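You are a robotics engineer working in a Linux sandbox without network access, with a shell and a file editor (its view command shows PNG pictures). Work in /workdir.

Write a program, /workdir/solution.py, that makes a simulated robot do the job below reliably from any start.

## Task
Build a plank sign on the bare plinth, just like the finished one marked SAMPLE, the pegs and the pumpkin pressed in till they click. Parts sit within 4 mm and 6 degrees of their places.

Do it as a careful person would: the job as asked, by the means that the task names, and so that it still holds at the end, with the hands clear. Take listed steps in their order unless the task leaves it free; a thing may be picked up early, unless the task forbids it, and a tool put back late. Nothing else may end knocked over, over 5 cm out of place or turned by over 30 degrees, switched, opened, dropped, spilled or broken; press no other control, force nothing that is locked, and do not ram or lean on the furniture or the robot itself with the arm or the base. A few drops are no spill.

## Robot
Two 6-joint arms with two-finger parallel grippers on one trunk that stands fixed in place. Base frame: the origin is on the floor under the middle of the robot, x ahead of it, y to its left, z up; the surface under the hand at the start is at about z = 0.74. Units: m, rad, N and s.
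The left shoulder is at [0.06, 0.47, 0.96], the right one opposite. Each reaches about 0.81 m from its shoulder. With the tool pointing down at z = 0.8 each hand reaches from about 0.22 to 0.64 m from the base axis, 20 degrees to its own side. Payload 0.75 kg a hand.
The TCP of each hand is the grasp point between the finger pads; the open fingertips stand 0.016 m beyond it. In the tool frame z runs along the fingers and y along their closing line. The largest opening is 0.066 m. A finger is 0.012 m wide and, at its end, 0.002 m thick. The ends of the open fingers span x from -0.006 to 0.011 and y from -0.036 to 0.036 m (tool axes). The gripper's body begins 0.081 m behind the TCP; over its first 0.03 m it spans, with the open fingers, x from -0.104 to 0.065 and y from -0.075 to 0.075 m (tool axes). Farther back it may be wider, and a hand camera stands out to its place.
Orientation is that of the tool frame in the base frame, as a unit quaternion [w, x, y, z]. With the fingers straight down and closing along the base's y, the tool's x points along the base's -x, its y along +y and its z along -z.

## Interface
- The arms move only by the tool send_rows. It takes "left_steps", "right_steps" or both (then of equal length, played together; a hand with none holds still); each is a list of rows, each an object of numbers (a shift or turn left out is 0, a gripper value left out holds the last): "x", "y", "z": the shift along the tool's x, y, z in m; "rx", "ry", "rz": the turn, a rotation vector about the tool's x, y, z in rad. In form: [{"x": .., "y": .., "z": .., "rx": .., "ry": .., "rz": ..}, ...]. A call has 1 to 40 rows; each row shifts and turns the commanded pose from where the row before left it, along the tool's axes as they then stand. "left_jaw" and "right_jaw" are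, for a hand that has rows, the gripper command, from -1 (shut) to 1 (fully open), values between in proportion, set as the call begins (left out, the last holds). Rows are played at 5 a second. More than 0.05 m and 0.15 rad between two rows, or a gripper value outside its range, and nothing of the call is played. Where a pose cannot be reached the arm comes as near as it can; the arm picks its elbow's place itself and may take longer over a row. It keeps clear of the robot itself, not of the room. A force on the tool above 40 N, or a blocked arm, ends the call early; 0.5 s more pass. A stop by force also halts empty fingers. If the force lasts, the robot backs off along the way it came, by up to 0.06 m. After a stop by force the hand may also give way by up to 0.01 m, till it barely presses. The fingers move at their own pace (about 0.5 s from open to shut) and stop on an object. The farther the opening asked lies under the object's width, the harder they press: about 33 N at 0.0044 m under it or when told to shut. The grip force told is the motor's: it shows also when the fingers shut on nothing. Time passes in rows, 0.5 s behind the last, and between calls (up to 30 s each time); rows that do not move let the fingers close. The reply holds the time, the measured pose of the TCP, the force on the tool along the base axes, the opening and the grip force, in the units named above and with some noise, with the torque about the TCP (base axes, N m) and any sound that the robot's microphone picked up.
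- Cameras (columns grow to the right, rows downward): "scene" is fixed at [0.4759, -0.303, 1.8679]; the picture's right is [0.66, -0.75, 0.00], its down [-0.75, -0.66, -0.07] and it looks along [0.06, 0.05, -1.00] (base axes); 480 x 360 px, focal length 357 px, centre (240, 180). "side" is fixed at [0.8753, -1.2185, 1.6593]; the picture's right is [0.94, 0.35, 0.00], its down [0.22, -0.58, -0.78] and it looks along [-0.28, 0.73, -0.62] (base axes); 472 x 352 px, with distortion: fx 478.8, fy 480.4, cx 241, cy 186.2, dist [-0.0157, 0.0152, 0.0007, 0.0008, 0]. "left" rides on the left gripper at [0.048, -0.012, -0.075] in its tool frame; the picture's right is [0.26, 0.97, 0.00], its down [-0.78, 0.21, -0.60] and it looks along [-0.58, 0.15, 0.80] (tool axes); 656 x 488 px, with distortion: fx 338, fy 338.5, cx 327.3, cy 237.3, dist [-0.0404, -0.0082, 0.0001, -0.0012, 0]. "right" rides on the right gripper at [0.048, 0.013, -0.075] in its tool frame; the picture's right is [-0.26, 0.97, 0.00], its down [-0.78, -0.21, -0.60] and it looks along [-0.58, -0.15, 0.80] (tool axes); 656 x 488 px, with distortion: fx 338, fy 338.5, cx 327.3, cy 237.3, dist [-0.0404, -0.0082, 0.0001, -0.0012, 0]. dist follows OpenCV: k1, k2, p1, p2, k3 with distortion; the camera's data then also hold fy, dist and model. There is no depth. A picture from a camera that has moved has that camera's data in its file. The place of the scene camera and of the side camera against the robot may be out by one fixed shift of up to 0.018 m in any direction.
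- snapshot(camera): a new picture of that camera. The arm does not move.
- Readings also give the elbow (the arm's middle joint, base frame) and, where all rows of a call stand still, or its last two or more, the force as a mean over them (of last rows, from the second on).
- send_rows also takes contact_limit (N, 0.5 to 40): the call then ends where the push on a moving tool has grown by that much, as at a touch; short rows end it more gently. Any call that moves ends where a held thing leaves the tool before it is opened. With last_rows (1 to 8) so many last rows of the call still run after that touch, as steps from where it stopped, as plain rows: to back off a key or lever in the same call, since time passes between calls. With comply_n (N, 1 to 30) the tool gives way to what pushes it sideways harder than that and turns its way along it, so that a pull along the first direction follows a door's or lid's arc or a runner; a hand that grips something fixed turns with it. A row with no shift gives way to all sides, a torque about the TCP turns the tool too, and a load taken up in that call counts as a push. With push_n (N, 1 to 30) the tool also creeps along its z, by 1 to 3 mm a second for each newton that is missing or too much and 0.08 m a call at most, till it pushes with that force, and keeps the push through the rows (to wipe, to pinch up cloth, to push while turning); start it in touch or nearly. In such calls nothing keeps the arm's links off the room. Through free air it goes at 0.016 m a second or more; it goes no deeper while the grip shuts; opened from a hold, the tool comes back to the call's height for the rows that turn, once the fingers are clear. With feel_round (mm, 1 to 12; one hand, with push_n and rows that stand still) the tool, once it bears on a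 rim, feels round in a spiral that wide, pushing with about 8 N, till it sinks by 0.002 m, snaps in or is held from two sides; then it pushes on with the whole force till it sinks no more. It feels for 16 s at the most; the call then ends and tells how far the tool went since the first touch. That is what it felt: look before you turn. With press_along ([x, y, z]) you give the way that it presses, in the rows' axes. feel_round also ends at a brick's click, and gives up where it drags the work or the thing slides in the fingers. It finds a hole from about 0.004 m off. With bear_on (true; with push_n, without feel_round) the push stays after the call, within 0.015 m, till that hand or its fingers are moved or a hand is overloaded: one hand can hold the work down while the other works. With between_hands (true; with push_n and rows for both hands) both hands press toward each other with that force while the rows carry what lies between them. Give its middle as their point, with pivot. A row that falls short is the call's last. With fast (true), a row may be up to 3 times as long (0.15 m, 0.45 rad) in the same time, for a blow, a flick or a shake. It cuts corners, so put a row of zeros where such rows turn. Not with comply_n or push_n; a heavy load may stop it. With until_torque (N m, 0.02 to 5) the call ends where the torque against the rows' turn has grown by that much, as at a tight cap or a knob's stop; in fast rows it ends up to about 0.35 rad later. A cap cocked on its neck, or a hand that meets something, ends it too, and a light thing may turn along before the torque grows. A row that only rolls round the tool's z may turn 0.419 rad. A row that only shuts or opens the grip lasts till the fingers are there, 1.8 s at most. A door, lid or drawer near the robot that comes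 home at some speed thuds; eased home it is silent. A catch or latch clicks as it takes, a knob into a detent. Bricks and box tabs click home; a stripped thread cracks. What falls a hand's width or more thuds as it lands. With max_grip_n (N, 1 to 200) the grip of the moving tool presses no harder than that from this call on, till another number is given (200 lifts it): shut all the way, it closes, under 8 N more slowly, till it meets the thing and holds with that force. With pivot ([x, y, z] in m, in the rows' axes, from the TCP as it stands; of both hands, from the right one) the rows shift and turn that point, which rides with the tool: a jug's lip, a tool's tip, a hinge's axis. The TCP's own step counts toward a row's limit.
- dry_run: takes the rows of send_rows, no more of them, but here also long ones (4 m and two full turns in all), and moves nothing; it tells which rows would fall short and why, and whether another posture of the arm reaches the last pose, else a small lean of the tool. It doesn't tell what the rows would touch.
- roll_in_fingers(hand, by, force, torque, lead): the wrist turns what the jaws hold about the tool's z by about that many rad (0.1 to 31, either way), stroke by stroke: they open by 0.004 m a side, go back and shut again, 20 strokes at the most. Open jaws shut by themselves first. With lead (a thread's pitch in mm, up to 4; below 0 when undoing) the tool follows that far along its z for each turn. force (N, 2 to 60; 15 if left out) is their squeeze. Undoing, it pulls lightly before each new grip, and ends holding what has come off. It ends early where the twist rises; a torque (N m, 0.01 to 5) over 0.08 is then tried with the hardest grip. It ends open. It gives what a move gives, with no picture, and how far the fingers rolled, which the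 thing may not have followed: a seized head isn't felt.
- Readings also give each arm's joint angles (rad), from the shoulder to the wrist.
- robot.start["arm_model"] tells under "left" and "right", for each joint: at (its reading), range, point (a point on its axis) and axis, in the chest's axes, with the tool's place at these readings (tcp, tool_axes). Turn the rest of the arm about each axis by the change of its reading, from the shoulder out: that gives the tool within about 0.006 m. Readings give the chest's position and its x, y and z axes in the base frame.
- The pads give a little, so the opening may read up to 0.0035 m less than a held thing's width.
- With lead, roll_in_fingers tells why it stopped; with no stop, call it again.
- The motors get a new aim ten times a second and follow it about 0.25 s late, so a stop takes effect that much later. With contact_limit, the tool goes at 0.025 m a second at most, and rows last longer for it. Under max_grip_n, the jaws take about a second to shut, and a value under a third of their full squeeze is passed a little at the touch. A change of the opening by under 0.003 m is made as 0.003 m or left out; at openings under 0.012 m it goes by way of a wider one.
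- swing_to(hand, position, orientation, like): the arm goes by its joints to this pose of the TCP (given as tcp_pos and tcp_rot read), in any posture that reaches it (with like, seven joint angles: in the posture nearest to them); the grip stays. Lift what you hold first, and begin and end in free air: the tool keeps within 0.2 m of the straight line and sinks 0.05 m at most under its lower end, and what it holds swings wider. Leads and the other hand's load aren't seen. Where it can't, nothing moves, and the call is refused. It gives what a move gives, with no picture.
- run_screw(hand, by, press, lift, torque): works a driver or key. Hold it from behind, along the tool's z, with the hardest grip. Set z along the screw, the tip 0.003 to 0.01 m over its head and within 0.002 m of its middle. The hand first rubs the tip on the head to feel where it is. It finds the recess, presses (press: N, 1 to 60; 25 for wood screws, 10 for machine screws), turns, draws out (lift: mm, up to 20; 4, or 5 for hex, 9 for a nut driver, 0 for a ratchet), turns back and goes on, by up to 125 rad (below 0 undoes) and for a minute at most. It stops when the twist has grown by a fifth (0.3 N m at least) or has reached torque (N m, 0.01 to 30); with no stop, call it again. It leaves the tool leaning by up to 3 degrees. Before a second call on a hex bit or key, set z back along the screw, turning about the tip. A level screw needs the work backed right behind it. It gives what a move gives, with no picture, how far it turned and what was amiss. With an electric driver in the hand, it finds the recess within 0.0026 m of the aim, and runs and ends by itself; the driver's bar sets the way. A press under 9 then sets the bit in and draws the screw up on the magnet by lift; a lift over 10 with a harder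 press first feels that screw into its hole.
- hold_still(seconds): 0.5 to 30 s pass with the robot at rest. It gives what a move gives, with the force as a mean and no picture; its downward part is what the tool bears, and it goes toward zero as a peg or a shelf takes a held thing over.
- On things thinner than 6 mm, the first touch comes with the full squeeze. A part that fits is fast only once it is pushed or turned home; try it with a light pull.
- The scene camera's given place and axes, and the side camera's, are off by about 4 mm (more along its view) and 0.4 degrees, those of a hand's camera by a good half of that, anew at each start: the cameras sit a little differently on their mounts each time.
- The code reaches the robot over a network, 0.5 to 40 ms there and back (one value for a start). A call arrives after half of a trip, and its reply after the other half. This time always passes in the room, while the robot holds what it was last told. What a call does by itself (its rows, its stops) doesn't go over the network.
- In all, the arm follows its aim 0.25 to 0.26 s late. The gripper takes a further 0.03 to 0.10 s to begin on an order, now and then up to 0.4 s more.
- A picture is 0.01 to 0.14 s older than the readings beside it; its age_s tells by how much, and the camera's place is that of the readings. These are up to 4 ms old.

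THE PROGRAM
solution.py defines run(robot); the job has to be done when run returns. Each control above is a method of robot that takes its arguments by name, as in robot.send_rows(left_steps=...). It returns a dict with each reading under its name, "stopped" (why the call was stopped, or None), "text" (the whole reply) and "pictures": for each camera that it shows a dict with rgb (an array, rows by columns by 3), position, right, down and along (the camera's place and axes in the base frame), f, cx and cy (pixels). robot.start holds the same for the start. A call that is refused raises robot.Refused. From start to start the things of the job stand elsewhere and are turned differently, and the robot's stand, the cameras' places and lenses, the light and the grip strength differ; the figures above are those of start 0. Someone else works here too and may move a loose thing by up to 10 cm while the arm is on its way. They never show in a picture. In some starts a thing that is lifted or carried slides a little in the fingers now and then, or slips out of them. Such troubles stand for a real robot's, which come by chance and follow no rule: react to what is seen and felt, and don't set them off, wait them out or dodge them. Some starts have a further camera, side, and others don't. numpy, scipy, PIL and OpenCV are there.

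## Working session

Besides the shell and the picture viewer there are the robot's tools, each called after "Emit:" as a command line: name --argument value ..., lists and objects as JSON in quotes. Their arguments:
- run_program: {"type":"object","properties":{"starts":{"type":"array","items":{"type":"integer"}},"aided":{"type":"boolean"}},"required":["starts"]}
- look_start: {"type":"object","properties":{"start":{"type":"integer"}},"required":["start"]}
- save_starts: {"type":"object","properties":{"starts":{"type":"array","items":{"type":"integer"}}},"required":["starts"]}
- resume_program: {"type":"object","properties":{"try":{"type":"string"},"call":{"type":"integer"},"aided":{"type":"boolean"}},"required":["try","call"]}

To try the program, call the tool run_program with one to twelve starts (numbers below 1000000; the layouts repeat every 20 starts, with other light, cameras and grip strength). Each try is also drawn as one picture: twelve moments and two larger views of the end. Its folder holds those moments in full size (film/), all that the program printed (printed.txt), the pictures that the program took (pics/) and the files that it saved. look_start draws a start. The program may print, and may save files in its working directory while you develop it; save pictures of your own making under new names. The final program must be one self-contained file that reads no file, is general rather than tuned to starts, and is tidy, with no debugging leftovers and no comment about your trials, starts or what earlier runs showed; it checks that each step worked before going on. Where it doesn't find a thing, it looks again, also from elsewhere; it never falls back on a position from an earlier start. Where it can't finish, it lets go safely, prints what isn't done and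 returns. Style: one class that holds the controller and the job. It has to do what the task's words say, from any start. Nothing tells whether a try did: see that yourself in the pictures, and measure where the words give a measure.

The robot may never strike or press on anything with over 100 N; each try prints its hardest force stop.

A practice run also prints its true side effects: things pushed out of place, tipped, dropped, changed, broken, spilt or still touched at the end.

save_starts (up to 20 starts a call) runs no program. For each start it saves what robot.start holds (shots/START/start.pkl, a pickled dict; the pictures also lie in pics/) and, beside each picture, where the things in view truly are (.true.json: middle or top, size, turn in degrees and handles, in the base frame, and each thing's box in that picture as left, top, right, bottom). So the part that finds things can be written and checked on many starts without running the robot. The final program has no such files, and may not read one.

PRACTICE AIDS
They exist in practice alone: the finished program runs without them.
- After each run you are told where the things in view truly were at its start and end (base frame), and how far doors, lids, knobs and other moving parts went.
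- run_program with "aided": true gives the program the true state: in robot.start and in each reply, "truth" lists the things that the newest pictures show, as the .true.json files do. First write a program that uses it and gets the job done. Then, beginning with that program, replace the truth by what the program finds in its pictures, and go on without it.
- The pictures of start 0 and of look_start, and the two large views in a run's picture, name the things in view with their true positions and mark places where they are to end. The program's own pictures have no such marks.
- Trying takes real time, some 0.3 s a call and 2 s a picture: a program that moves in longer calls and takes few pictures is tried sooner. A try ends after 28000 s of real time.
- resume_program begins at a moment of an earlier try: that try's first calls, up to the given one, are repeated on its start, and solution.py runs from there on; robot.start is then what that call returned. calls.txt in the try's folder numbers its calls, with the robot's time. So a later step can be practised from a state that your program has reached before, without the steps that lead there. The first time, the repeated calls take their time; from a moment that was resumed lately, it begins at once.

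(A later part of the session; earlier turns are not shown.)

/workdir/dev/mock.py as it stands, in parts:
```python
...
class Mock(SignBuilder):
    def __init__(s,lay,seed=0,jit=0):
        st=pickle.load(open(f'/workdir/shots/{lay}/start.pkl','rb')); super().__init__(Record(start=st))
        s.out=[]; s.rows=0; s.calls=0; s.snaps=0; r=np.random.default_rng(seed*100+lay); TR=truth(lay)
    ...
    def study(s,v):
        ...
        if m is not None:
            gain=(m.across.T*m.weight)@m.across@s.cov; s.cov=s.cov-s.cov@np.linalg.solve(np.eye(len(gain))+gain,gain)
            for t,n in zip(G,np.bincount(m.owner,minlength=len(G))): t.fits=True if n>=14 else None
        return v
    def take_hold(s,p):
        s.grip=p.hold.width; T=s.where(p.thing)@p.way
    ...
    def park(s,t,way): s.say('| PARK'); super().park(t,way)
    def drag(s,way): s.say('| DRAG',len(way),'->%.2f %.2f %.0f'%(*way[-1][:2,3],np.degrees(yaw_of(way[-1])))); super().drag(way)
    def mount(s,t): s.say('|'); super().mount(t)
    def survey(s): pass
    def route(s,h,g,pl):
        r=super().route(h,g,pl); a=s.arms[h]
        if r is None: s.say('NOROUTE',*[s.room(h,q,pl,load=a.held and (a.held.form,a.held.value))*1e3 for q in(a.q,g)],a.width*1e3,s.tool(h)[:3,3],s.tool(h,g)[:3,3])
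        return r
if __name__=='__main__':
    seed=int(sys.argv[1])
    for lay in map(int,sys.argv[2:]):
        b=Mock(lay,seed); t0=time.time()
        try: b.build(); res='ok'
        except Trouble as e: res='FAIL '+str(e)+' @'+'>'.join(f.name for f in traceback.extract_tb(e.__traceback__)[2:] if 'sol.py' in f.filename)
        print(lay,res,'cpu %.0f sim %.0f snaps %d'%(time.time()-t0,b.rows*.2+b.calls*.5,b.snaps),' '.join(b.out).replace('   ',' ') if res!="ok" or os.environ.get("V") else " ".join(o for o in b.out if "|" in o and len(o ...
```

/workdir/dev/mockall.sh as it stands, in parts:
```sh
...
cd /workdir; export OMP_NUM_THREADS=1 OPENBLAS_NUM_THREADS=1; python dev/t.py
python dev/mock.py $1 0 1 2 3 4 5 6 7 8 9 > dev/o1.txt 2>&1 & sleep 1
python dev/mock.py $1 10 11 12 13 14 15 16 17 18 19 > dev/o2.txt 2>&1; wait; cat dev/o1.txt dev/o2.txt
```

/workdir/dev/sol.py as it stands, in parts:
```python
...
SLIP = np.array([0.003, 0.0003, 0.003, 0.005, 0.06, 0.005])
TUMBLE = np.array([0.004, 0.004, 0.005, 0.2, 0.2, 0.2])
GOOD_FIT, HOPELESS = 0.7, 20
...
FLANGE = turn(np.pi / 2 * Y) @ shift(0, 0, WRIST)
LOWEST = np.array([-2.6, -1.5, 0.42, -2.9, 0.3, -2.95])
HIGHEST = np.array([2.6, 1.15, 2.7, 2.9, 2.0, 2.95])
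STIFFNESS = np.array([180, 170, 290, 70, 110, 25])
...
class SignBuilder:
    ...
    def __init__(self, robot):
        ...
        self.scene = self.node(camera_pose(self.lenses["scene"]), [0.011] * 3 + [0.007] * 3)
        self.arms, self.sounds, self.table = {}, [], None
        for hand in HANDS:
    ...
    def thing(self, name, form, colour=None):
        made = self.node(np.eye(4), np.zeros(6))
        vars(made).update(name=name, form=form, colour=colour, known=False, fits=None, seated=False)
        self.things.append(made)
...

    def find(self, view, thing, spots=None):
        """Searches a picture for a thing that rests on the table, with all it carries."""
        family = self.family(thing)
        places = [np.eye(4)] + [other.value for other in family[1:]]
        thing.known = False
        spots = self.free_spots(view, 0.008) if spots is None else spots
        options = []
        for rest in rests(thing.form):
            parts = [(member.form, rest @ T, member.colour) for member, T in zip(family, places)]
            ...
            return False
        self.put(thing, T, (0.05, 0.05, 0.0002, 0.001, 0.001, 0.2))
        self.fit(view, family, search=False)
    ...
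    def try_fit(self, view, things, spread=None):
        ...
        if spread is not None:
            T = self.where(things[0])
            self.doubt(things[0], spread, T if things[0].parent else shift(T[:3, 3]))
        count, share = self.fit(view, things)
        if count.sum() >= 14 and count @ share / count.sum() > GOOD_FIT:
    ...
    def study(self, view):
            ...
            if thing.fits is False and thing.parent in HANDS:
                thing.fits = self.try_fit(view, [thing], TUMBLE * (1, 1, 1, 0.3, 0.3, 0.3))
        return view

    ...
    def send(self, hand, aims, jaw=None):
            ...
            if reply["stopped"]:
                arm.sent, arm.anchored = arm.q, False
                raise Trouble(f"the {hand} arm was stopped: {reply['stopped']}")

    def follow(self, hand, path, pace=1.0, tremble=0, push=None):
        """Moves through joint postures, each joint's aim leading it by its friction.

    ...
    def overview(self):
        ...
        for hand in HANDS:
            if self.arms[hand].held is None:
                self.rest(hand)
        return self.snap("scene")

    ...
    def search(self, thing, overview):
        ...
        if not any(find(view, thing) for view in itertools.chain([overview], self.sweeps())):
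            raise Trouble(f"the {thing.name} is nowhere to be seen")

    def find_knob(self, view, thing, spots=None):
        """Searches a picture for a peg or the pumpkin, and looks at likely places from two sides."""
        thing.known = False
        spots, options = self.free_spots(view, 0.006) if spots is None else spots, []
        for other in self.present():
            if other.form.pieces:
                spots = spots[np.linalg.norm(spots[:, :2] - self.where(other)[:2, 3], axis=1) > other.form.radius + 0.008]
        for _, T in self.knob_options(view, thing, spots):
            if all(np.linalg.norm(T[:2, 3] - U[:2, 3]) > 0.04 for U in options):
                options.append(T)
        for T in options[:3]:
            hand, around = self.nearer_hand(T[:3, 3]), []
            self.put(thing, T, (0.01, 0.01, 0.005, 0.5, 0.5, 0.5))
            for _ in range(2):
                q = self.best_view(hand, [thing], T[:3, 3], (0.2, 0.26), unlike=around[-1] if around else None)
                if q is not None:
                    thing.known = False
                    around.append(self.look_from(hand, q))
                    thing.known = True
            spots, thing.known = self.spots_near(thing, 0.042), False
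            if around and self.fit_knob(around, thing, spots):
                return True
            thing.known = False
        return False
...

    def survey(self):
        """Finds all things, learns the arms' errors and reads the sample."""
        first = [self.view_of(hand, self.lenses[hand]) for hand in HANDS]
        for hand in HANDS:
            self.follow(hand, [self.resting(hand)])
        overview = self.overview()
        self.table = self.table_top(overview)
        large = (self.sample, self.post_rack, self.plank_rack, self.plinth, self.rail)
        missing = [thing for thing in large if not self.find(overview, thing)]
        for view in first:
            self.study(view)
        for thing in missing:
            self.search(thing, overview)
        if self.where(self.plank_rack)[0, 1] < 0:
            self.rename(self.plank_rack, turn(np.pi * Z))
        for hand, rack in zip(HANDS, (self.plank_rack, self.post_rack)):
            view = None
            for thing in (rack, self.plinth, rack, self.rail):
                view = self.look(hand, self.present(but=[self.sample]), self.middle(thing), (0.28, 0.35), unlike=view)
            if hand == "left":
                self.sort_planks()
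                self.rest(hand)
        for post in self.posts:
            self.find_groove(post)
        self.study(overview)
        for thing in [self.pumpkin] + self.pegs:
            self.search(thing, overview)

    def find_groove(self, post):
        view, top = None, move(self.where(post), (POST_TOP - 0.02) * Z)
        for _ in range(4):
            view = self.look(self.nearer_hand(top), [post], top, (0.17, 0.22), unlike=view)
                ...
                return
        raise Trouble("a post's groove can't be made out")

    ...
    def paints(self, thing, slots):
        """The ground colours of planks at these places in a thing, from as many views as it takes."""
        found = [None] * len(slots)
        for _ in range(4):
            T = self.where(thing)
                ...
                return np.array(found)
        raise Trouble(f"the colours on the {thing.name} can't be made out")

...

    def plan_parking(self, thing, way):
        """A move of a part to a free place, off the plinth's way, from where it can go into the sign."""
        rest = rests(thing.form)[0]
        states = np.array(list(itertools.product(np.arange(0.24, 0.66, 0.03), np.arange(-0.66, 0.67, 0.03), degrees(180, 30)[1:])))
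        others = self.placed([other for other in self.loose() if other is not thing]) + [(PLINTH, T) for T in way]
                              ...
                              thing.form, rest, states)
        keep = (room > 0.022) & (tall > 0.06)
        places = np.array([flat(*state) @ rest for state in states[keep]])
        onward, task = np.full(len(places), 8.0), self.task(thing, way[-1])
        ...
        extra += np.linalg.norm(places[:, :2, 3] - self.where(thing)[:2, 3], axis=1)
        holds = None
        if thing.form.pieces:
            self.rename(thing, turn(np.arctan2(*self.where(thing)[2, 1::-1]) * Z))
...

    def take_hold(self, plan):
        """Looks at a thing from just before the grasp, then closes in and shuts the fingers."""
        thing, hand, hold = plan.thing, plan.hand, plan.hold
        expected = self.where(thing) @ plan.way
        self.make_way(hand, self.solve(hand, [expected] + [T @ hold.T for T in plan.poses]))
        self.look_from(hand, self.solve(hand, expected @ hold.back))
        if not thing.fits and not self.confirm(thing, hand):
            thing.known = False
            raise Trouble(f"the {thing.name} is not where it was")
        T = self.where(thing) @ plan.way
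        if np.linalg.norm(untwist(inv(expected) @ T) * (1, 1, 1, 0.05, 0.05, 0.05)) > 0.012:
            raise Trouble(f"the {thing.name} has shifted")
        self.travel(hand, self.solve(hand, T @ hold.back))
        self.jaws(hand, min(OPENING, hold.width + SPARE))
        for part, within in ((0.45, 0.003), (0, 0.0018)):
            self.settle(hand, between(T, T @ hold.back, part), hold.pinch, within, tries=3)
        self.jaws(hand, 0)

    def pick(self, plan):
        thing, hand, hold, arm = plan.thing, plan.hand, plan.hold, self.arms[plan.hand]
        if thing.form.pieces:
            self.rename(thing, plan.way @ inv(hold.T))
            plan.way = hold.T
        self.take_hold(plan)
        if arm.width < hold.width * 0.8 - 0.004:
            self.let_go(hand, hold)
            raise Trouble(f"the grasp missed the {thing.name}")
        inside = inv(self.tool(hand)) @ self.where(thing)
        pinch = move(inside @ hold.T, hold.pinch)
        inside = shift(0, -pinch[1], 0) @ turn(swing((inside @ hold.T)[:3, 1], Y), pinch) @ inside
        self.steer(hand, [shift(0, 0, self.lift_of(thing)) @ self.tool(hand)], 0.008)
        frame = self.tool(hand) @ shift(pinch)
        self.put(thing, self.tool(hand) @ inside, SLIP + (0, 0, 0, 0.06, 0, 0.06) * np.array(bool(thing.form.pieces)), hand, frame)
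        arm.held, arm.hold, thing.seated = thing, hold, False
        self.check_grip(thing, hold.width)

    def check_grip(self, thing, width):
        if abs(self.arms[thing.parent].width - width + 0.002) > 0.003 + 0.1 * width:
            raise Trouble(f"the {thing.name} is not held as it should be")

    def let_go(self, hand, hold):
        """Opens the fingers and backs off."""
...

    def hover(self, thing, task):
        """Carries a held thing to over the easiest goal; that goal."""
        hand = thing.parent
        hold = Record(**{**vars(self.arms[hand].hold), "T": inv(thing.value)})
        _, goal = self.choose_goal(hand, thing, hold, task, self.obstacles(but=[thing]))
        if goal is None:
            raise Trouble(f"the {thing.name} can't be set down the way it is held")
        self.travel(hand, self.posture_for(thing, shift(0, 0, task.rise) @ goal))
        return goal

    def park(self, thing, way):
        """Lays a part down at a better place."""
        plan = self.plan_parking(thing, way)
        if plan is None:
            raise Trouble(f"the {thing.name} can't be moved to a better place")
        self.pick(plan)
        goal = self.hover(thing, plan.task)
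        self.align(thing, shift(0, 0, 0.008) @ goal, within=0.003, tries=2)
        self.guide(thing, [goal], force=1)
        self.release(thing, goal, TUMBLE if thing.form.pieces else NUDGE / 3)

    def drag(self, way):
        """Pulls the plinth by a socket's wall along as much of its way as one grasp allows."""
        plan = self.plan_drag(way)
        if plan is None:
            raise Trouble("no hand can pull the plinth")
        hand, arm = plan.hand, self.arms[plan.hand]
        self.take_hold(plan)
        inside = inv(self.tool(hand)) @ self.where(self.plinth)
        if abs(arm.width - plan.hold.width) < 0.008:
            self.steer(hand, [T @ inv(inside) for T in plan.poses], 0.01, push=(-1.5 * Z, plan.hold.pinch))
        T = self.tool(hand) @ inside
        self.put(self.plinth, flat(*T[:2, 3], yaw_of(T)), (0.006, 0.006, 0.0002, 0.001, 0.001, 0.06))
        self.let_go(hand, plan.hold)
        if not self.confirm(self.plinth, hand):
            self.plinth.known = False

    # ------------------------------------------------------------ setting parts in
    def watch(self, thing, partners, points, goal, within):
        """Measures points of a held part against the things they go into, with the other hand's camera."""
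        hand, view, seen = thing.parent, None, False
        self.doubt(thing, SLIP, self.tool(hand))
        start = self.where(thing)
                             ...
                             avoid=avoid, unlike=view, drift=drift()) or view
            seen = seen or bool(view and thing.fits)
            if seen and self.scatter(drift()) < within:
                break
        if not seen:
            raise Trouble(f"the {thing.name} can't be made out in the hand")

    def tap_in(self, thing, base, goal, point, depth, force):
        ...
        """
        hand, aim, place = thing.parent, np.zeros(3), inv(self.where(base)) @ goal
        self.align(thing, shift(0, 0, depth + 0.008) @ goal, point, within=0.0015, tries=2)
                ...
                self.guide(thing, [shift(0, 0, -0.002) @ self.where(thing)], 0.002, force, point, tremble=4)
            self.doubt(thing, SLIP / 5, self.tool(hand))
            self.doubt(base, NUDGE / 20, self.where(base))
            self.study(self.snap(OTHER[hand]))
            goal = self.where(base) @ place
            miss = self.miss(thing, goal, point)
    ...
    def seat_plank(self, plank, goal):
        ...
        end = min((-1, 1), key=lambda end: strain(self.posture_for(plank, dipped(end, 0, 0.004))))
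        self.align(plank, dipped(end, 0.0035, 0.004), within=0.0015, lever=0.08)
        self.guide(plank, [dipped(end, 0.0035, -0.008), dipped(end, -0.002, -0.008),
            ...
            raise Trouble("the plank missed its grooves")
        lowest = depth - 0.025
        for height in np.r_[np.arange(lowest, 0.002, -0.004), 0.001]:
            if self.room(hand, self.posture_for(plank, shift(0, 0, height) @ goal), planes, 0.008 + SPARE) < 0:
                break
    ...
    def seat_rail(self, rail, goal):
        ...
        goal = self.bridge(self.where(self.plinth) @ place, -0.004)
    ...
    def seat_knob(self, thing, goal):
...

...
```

```bash
cd /workdir && python - <<'E'
import pickle
st=pickle.load(open('shots/0/start.pkl','rb')); print(st['arm_model']['right']['range'])
E
cd dev && python - <<'E'
from ed import *
sub('a','LOWEST = np.array([-2.6, -1.5, 0.42, -2.9, 0.3, -2.95])\nHIGHEST = np.array([2.6, 1.15,','LOWEST = np.array([-2.6, -1.5, 0.42, -2.9, 0.22, -2.95])\nHIGHEST = np.array([2.6, 1.24,')
sub('a','TUMBLE = np','SLIDE = np.array([0.008, 0.0005, 0.008, 0.01, 0.2, 0.01])\nROLL = np.array([0, 0, 0, 0.06, 0, 0.06])\nTUMBLE = np')
sub('b','''        ways = [untwist(turn(np.pi / 2 * Y) @ turn(k * np.pi / 2 * Z))[3:] for k in range(4)]''','''        ways += [untwist(turn(np.pi / 2 * Y) @ turn(k * np.pi / 2 * Z))[3:] for k in range(4)]''')
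sub('b','''        ways = [0 * X, np.pi / 2 * X]''','''        ways += [np.pi / 2 * X]''')
sub('b','''    made.radius, made.tip, made.half_height = radius, tip, half_height
''','''    made.radius, made.tip, made.half_height, made.roll = radius, tip, half_height, ROLL
''')
sub('b','beads=np.array(beads), pieces=pieces,','beads=np.array(beads), pieces=pieces, roll=0 * ROLL,')
sub('e','''            T = self.where(things[0])
            self.doubt(things[0], spread, T if things[0].parent else shift(T[:3, 3]))
''','''            T, parent = self.where(things[0]), things[0].parent
            self.doubt(things[0], spread, self.tool(parent) if parent in HANDS else T if parent else shift(T[:3, 3]))
''')
sub('e','''                thing.fits = self.try_fit(view, [thing], TUMBLE * (1, 1, 1, 0.3, 0.3, 0.3))
''','''                thing.fits = self.try_fit(view, [thing], SLIDE + 2 * thing.form.roll)
            elif thing.fits is False:
                thing.fits = self.try_fit(view, [thing], PLAY if thing.seated else TUMBLE / 2)
''')
sub('e','''    def find(self, view, thing, spots=None):
        """Searches a picture for a thing that rests on the table, with all it carries."""
        family = self.family(thing)
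        places = [np.eye(4)] + [other.value for other in family[1:]]
        thing.known = False
        spots = self.free_spots(view, 0.008) if spots is None else spots
        options = []
''','''    def find(self, view, thing):
        """Searches a picture for a thing that rests on the table, with all it carries."""
        family = self.family(thing)
        places = [np.eye(4)] + [other.value for other in family[1:]]
        spots, options = self.free_spots(view, 0.008), []
''')
sub('g','''            raise Trouble(f"the {thing.name} is nowhere to be seen")

    def find_knob(self, view, thing, spots=None):
        """Searches a picture for a peg or the pumpkin, and looks at likely places from two sides."""
        thing.known = False
        spots, options = self.free_spots(view, 0.006) if spots is None else spots, []
''','''            raise Trouble(f"the {thing.name} is nowhere to be seen")
        if thing is self.plank_rack and self.where(thing)[0, 1] < 0:
            self.rename(thing, turn(np.pi * Z))

    def need(self, *things):
        """Searches for those of the things whose place isn't known."""
        for thing in things:
            if thing is not None and not thing.known:
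                self.search(thing, self.overview())
                if not thing.form.pieces and not self.confirm(thing, views=2):
                    self.lose(thing)

    def lose(self, thing):
        """Gives up the estimate of a thing, or of what it rides on if that has moved."""
        if thing.parent in HANDS:
            self.arms[thing.parent].held = None
        elif thing.parent is not None and thing.parent.fits is False:
            thing = thing.parent
        thing.parent, thing.known, thing.seated = None, False, False
        raise Trouble(f"the {thing.name} is not where it should be")

    def find_knob(self, view, thing):
        """Searches a picture for a peg or the pumpkin, and looks at likely places from two sides."""
        spots, options = self.free_spots(view, 0.006), []
''')
sub('g','''            if self.arms[hand].held is None:
                self.rest(hand)
        return self.snap("scene")''','''            self.rest(hand)
        return self.snap("scene")''')
cut('g','    def survey(self)','    def find_groove','''    def survey(self):
        """Finds all things, learns the arms' errors and reads the sample."""
        first = [self.view_of(hand, self.lenses[hand]) for hand in HANDS]
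        for hand in HANDS:
            self.follow(hand, [self.resting(hand)])
        overview = self.overview()
        self.table = self.table_top(overview)
        large = (self.sample, self.post_rack, self.plank_rack, self.plinth, self.rail)
        missing = [thing for thing in large if not self.find(overview, thing)]
        for view in first:
            self.study(view)
        for thing in missing:
            self.search(thing, overview)
        self.persist(self.calibrate, "left", self.plank_rack)
        self.persist(self.sort_planks)
        self.persist(self.calibrate, "right", self.post_rack)
        for post in self.posts:
            self.persist(self.find_groove, post)
        self.study(overview)
        for thing in [self.pumpkin] + self.pegs:
            self.attempt(self.search, thing, overview)

    def calibrate(self, hand, rack):
        """Learns an arm's errors from four views of the large things."""
        view = None
        self.rest(OTHER[hand])
        for thing in (rack, self.plinth, rack, self.rail):
            view = self.look(hand, self.present(but=[self.sample]), self.middle(thing), (0.28, 0.35), unlike=view)

''')
sub('g','''        if thing is self.plank_rack and self.where(thing)[0, 1] < 0:
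            self.rename(thing, turn(np.pi * Z))
''','')
sub('e','''        self.put(thing, T, (0.05, 0.05''','''        if thing is self.plank_rack and T[0, 1] < 0:
            T = T @ turn(np.pi * Z)
        self.put(thing, T, (0.05, 0.05''')
sub('g','''        view, top = None, move(self.where(post), (POST_TOP - 0.02) * Z)
''','''        self.need(post.parent, post)
        view, top = None, move(self.where(post), (POST_TOP - 0.02) * Z)
''')
sub('g','''        raise Trouble("a post's groove can't be made out")''','''        if post.fits is False:
            self.lose(post)
        raise Trouble("a post's groove can't be made out")''')
sub('g','''        found = [None] * len(slots)
''','''        self.need(thing)
        found = [None] * len(slots)
''')
sub('g','''        raise Trouble(f"the colours on the''','''        if thing.fits is False:
            self.lose(thing)
        raise Trouble(f"the colours on the''')

# handling
cut('i','    def take_hold(','    def let_go(','''    def take_hold(self, plan):
        """Looks at a thing from just before the grasp, then closes in and shuts the fingers."""
        thing, hand, hold = plan.thing, plan.hand, plan.hold
        expected = self.where(thing) @ plan.way
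        self.make_way(hand, self.solve(hand, [expected] + [T @ hold.T for T in plan.poses]))
        self.look_from(hand, self.solve(hand, expected @ hold.back))
        if not thing.fits and not self.confirm(thing, hand):
            self.lose(thing)
        T = self.where(thing) @ plan.way
        if np.linalg.norm(untwist(inv(expected) @ T) * (1, 1, 1, 0.05, 0.05, 0.05)) > 0.012:
            raise Trouble(f"the {thing.name} has shifted")
        self.travel(hand, self.solve(hand, T @ hold.back))
        self.jaws(hand, min(OPENING, hold.width + SPARE))
        for part, within in ((0.45, 0.003), (0, 0.0018)):
            self.settle(hand, between(T, T @ hold.back, part), hold.pinch, within, tries=3)
        self.jaws(hand, 0)
        if not self.grips(hand, hold):
            self.let_go(hand, hold)
            self.doubt(thing, TUMBLE if thing.form.pieces else NUDGE / 3, shift(self.where(thing)[:3, 3]))
            raise Trouble(f"the grasp missed the {thing.name}")

    def grips(self, hand, hold):
        return abs(self.arms[hand].width - hold.width + 0.002) < 0.003 + 0.13 * hold.width

    def pick(self, plan):
        thing, hand, hold, arm = plan.thing, plan.hand, plan.hold, self.arms[plan.hand]
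        if thing.form.pieces:
            self.rename(thing, plan.way @ inv(hold.T))
            plan.way = hold.T
        self.take_hold(plan)
        inside = inv(self.tool(hand)) @ self.where(thing)
        pinch = move(inside @ hold.T, hold.pinch)
        inside = shift(0, -pinch[1], 0) @ turn(swing((inside @ hold.T)[:3, 1], Y), pinch) @ inside
        self.put(thing, self.tool(hand) @ inside, SLIP + thing.form.roll, hand, self.tool(hand) @ shift(pinch))
        arm.held, arm.hold, thing.seated = thing, hold, False
        self.steer(hand, [shift(0, 0, self.lift_of(thing)) @ self.tool(hand)], 0.008)

''')
cut('i','    def hover(','    def drag(','''    def hover(self, thing, task):
        """Carries a held thing to over the easiest goal; that goal, or None."""
        hand = thing.parent
        hold = Record(**{**vars(self.arms[hand].hold), "T": inv(thing.value)})
        _, goal = self.choose_goal(hand, thing, hold, task, self.obstacles(but=[thing]))
        if goal is not None:
            self.travel(hand, self.posture_for(thing, shift(0, 0, task.rise) @ goal))
        return goal

    def park(self, thing, way):
        """Moves a part to a better place."""
        task, holds = self.parking(thing, way), None
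        if thing.form.pieces:
            self.rename(thing, turn(np.arctan2(*self.where(thing)[2, 1::-1]) * Z))
            holds = rough_grasps(thing.form, self.where(thing))
        plan = self.plan(thing, task, holds)
        if plan is None:
            raise Trouble(f"the {thing.name} can't be moved to a better place")
        self.pick(plan)
        self.lay_down(thing, task)

    def lay_down(self, thing, task=None):
        """Lays a held part on the table, as a task has it or else just as it is held."""
        goal = task and self.hover(thing, task)
        if goal is None:
            upright = pose(self.where(thing)[:3, :3])
            rest = shift(0, 0, -move(upright, thing.form.cloud)[:, 2].min()) @ upright
            goal = self.hover(thing, self.parking(thing, [self.where(self.plinth)], rest))
        if goal is None:
            raise Trouble(f"there is no place to lay the {thing.name} down")
        self.align(thing, shift(0, 0, 0.008) @ goal, within=0.003, tries=2)
        self.guide(thing, [goal], force=1, tremble=0)
        self.release(thing, goal, TUMBLE if thing.form.pieces else NUDGE / 3)

''')
sub('i','''        if abs(arm.width - plan.hold.width) < 0.008:
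            self.steer(hand, [T @ inv(inside) for T in plan.poses], 0.01, push=(-1.5 * Z, plan.hold.pinch))
''','''        self.steer(hand, [T @ inv(inside) for T in plan.poses], 0.01, push=(-1.5 * Z, plan.hold.pinch))
''')
sub('i','        hand, arm = plan.hand, self.arms[plan.hand]\n        self.take_hold(plan)','        hand = plan.hand\n        self.take_hold(plan)')
sub('i','''            self.plinth.known = False
''','''            self.lose(self.plinth)
''')
sub('i','''        hand, view, seen = thing.parent, None, False
''','''        hand, view, seen = thing.parent, None, [False] * (1 + len(partners))
''')
sub('i','''            seen = seen or bool(view and thing.fits)
            if seen and self.scatter(drift()) < within:
                break
        if not seen:
            raise Trouble(f"the {thing.name} can't be made out in the hand")
''','''            seen = [before or view and other.fits for before, other in zip(seen, [thing] + partners)]
            if all(seen) and self.scatter(drift()) < within:
                break
        for other, fitted in zip(partners, seen[1:]):
            if not fitted and not self.confirm(other, OTHER[hand]):
                self.lose(other)
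        if not seen[0]:
            raise Trouble(f"the {thing.name} can't be made out in the hand")

    def glance(self, thing, base):
        """Measures a held part anew, with the other hand's camera as it stands."""
        self.doubt(thing, (SLIP + thing.form.roll) / 5, self.tool(thing.parent))
        self.doubt(base, NUDGE / 20, self.where(base))
        self.study(self.snap(OTHER[thing.parent]))

    def line_up(self, thing, T, within):
        """Brings a long part to a pose, again if it is seen to have slid in the fingers."""
        for _ in range(3):
            self.align(thing, T, within=within, lever=0.08)
            before = self.where(thing)
            self.glance(thing, self.plinth)
            if thing.fits is False:
                break
            if np.linalg.norm(untwist(inv(before) @ self.where(thing)) * (1, 1, 1, 0.02, 0.1, 0.1)) < 0.0015:
                return
        raise Trouble(f"the {thing.name} doesn't keep still in the hand")
''')
sub('i','''        hand, aim, place = thing.parent, np.zeros(3), inv''','''        aim, place = np.zeros(3), inv''')
sub('i','''            self.doubt(thing, SLIP / 5, self.tool(hand))
            self.doubt(base, NUDGE / 20, self.where(base))
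            self.study(self.snap(OTHER[hand]))
''','''            self.glance(thing, base)
''')
sub('i','self.align(plank, dipped(end, 0.0035, 0.004), within=0.0015, lever=0.08)','self.line_up(plank, dipped(end, 0.0035, 0.006), 0.0015)')
sub('i','self.align(rail, shift(0, 0, 0.003) @ goal, within=0.001, lever=0.08)','self.line_up(rail, shift(0, 0, 0.006) @ goal, 0.001)')
sub('i','planes, 0.008 + SPARE) < 0','planes, width) < 0')
sub('i','        lowest = depth - 0.025\n','        lowest, width = depth - 0.025, self.arms[hand].hold.width + SPARE\n')
cut('i','        self.sounds.clear()',None,'''        self.sounds.clear()
        for force in (2, 8, 12, 16, 20, 25):
            self.guide(thing, [goal], 0.003, force, tremble=4)
            height = self.miss(thing, goal)[2]
            if "snap" in self.sounds or not -0.012 < height < 0.012:
                break
        if "snap" not in self.sounds and abs(height) > 0.012:
            self.guide(thing, [shift(0, 0, shaft + 0.012) @ goal])
            raise Trouble(f"the {thing.name} doesn't go down its hole")
        self.guide(thing, [shift(0, 0, min(0, height)) @ goal], 0.003, 3, tremble=0)
        self.release(thing, goal, (0.0005, 0.0005, 0.003, 0.02, 0.02, 0.02), self.plinth)
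        if "snap" not in self.sounds or "pop" in self.sounds:
            raise Trouble(f"the {thing.name} didn't click")
''')
# planning
cut('h','    def plan_parking(','        states = np.array','''    def parking(self, thing, way, rest=None):
        """The task of laying a part at a free place, off the plinth's way, from where it can go into the sign."""
        rest = rests(thing.form)[0] if rest is None else rest
''')
cut('h','        holds = None\n        if thing.form.pieces',None,'''        twins = [np.eye(4)] + [turn(np.pi * X)] * (thing.form is RAIL)
        return Record(goals=np.vstack([places @ twin for twin in twins]), rise=0.04, sink=0, extra=np.tile(extra, len(twins)))
''')
sub('h','''        keep = (room > 0.022) & (tall > 0.06)
''','''        keep = np.argsort(-np.minimum(room / 0.022, tall / 0.06))[:max(100, np.sum((room > 0.022) & (tall > 0.06)))]
''')
cut('j','    def draw_near(','    def order_posts','''    def attempt(self, step, *things):
        """Tries a step; whether it worked."""
        try:
            step(*things)
        except (Trouble, self.robot.Refused) as trouble:
            self.trouble = trouble
            return False
        return True

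    def persist(self, step, *things, tries=4):
        """Tries a step till it works, recovering in between."""
        for _ in range(tries):
            if self.attempt(step, *things):
                return
            trouble = self.trouble
            for hand in HANDS:
                self.attempt(self.recover, hand)
        raise trouble

    def recover(self, hand):
        """Makes sure of an arm's aim and of what its fingers hold."""
        arm = self.arms[hand]
        if not arm.anchored:
            self.anchor(hand)
        if arm.held and arm.width < 0.003:
            self.lose(arm.held)
        if arm.held and not self.grips(hand, arm.hold):
            self.lay_down(arm.held)
        if not arm.held and self.reading[hand + "_gripper_force"] > 10:
            self.jaws(hand, min(OPENING, arm.width + SPARE))

    def draw_near(self):
        """Clears a way and pulls the plinth to where both hands can work on it."""
        self.empty_hands()
        for _ in range(5):
            self.need(self.plinth, self.post_rack, self.plank_rack, self.rail)
            self.attempt(self.need, self.pumpkin, *self.pegs)
            way = self.plinth_way()
            if len(way) == 1:
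                return
            states = np.array([(*T[:2, 3], yaw_of(T)) for T in way])
            for thing in sorted(self.loose(), key=lambda thing: not thing.form.pieces):
                if self.clearance(self.placed([thing]), PLINTH, np.eye(4), states).min() < 0.015:
                    self.park(thing, way)
            self.drag(way)

    def empty_hands(self, but=None):
        for arm in self.arms.values():
            if arm.held and arm.held is not but:
                self.lay_down(arm.held, self.parking(arm.held, [self.where(self.plinth)]))

    def fetch(self, thing):
        """Takes up a part so that it can go into the sign, by way of a better place if need be."""
        for moves in range(3):
            self.need(self.plinth, thing.parent, thing)
            plan = self.plan(thing, self.task(thing))
            if plan and (plan.cost < 4 + 2 * moves or thing.parent is not None or moves == 2):
                return self.pick(plan)
            if not self.attempt(self.park, thing, [self.where(self.plinth)]):
                if plan and thing.known and thing.parent is None:
                    return self.pick(plan)
                raise self.trouble
        raise Trouble(f"no hand can set the {thing.name} in")

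    def mount(self, thing):
        """Fetches a part, sets it into the sign and checks it."""
        thing.tries += 1
        self.empty_hands(but=None if thing.tries % 3 == 0 else thing)
        if thing.parent not in HANDS:
            self.fetch(thing)
        self.need(self.plinth)
        hand, goal = thing.parent, self.hover(thing, self.task(thing))
        if goal is None:
            self.empty_hands()
            raise Trouble(f"the {thing.name} can't be set in the way it is held")
        seat = {"post": self.seat_post, "plank": self.seat_plank, "rail": self.seat_rail}.get(thing.name, self.seat_knob)
        seat(thing, goal)
        self.study(self.snap(OTHER[hand]))
        if not thing.fits and not self.confirm(thing, OTHER[hand]):
            self.lose(thing)
        if not self.in_place(thing):
            raise Trouble(f"the {thing.name} is not in its place")
        thing.seated = True

    def in_place(self, thing):
        """Whether a part is measured to sit well within what the task allows."""
        T, middle = self.where(thing), move(inv(self.where(thing)), self.middle(thing))
        return any(np.linalg.norm(move(T, middle) - move(goal, middle)) < 0.0035 and
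                   np.linalg.norm(untwist(inv(goal) @ T)[3:] * (1, 1, not thing.form.pieces)) < 0.09
                   for goal in self.task(thing).goals)

''')
cut('j','    def build(',None,'''    def build(self):
        self.survey()
        self.attempt(lambda: self.persist(self.draw_near, tries=5))
        self.need(self.plinth)
        pumpkin = [self.pumpkin]
        for thing in pumpkin + self.order_posts() + pumpkin + self.planks + [self.rail] + self.pegs + pumpkin:
            if not thing.seated and not self.attempt(lambda: self.persist(self.mount, thing, tries=5)):
                if not thing.form.pieces:
                    raise self.trouble

    def run(self):
        """Does the job, leaves the hands clear and tells what isn't done."""
        self.attempt(self.build)
        trouble = self.trouble
        self.attempt(self.empty_hands)
        for hand in HANDS:
            self.attempt(self.persist, self.rest, hand)
        undone = [thing.name for thing in self.posts + self.planks + [self.rail] + self.pegs + [self.pumpkin] if not thing.seated]
        print(f"Not set in: {', '.join(undone)} ({trouble})." if undone else "The sign is built.")
''')
sub('d','fits=None, seated=False)','fits=None, seated=False, tries=0)')
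sub('d','self.arms, self.sounds, self.table = {}, [], None','self.arms, self.sounds, self.table, self.trouble = {}, [], None, None')
sub('f','arm.sent, arm.anchored = arm.q, False','arm.sent, arm.anchored = arm.q + friction(arm.q)[0], False')
sub('f','''                raise Trouble(f"the {hand} arm was stopped: {reply['stopped']}")
''','''                raise Trouble(f"the {hand} arm was stopped: {reply['stopped']}")
            if arm.held and not self.grips(hand, arm.hold):
                raise Trouble(f"the {arm.held.name} has slipped")
''')
m=open('dev/mock.py').read()
m=m.replace("super().__init__(Record(start=st))","super().__init__(Record(start=st,Refused=KeyError))")
m=m.replace("gain=(m.across.T*m.weight)@","gain=weighed(m,m.weight)@")
m=m.replace("    def survey(s): pass\n","""    def survey(s): pass
    def anchor(s,h): pass
    def attempt(s,*a):
        r=super().attempt(*a)
        if not r and s.trouble is not getattr(s,'last',0): s.last=s.trouble; s.say('!!',str(s.trouble))
        return r
    def guide(s,t,poses,step=.004,force=0,point=0*Z,tremble=8): super().guide(t,[shift(0,0,-.005*(force in(2.5,3.5)))@T for T in poses],step,force,point,tremble)
""")
m=m.replace("try: b.build(); res='ok'","try: b.build(); res='ok' if all(t.seated for t in b.pegs+[b.pumpkin]) else 'KNOBS'")
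m=m.replace('if "|" in o and len(o)>1','if "|" in o and len(o)>1 or "!!" in o or "SKEW" in o')
open('dev/mock.py','w').write(m)
E
cd ..; python dev/t.py && V=1 python dev/mock.py 0 6 2>&1 | tail -5
```

```text
[[-3.05433, 3.05433], [-1.81514, 1.22173], [0.0, 0.0], [0.03491, 3.10669], [-3.05433, 3.05433], [-1.8326, 2.19911], [-3.05433, 3.05433]]
6 ok cpu 89 sim 608 snaps 53 | PARK rail l c1.6 t15 | DRAG 25 ->0.28 0.04 90 plih r c0.0 t0 | | PARK pumn r c3.0 t112 pumn r c1.6 t30 | post r c0.8 t30 | post r c0.8 t45 | plak l c0.2 t0 | plak l c1.3 t0 SKEW8 | plak l c0.2 t0 | plak l c0.5 t0 | plak l c0.2 t0 | rail l c0.3 t0 | pegg r c1.8 t90 | pegg r c1.4 t40
```

```bash
cd /workdir; ls; wc -l src/*.py
```

```text
dev
pics
runs
shots
solution.py
src
start0
   185 src/a_geometry.py
   256 src/b_shapes.py
   161 src/c_pictures.py
   145 src/d_state.py
   291 src/e_seeing.py
   254 src/f_moving.py
   172 src/g_survey.py
   194 src/h_planning.py
   253 src/i_handling.py
   124 src/j_job.py
  2035 total
```

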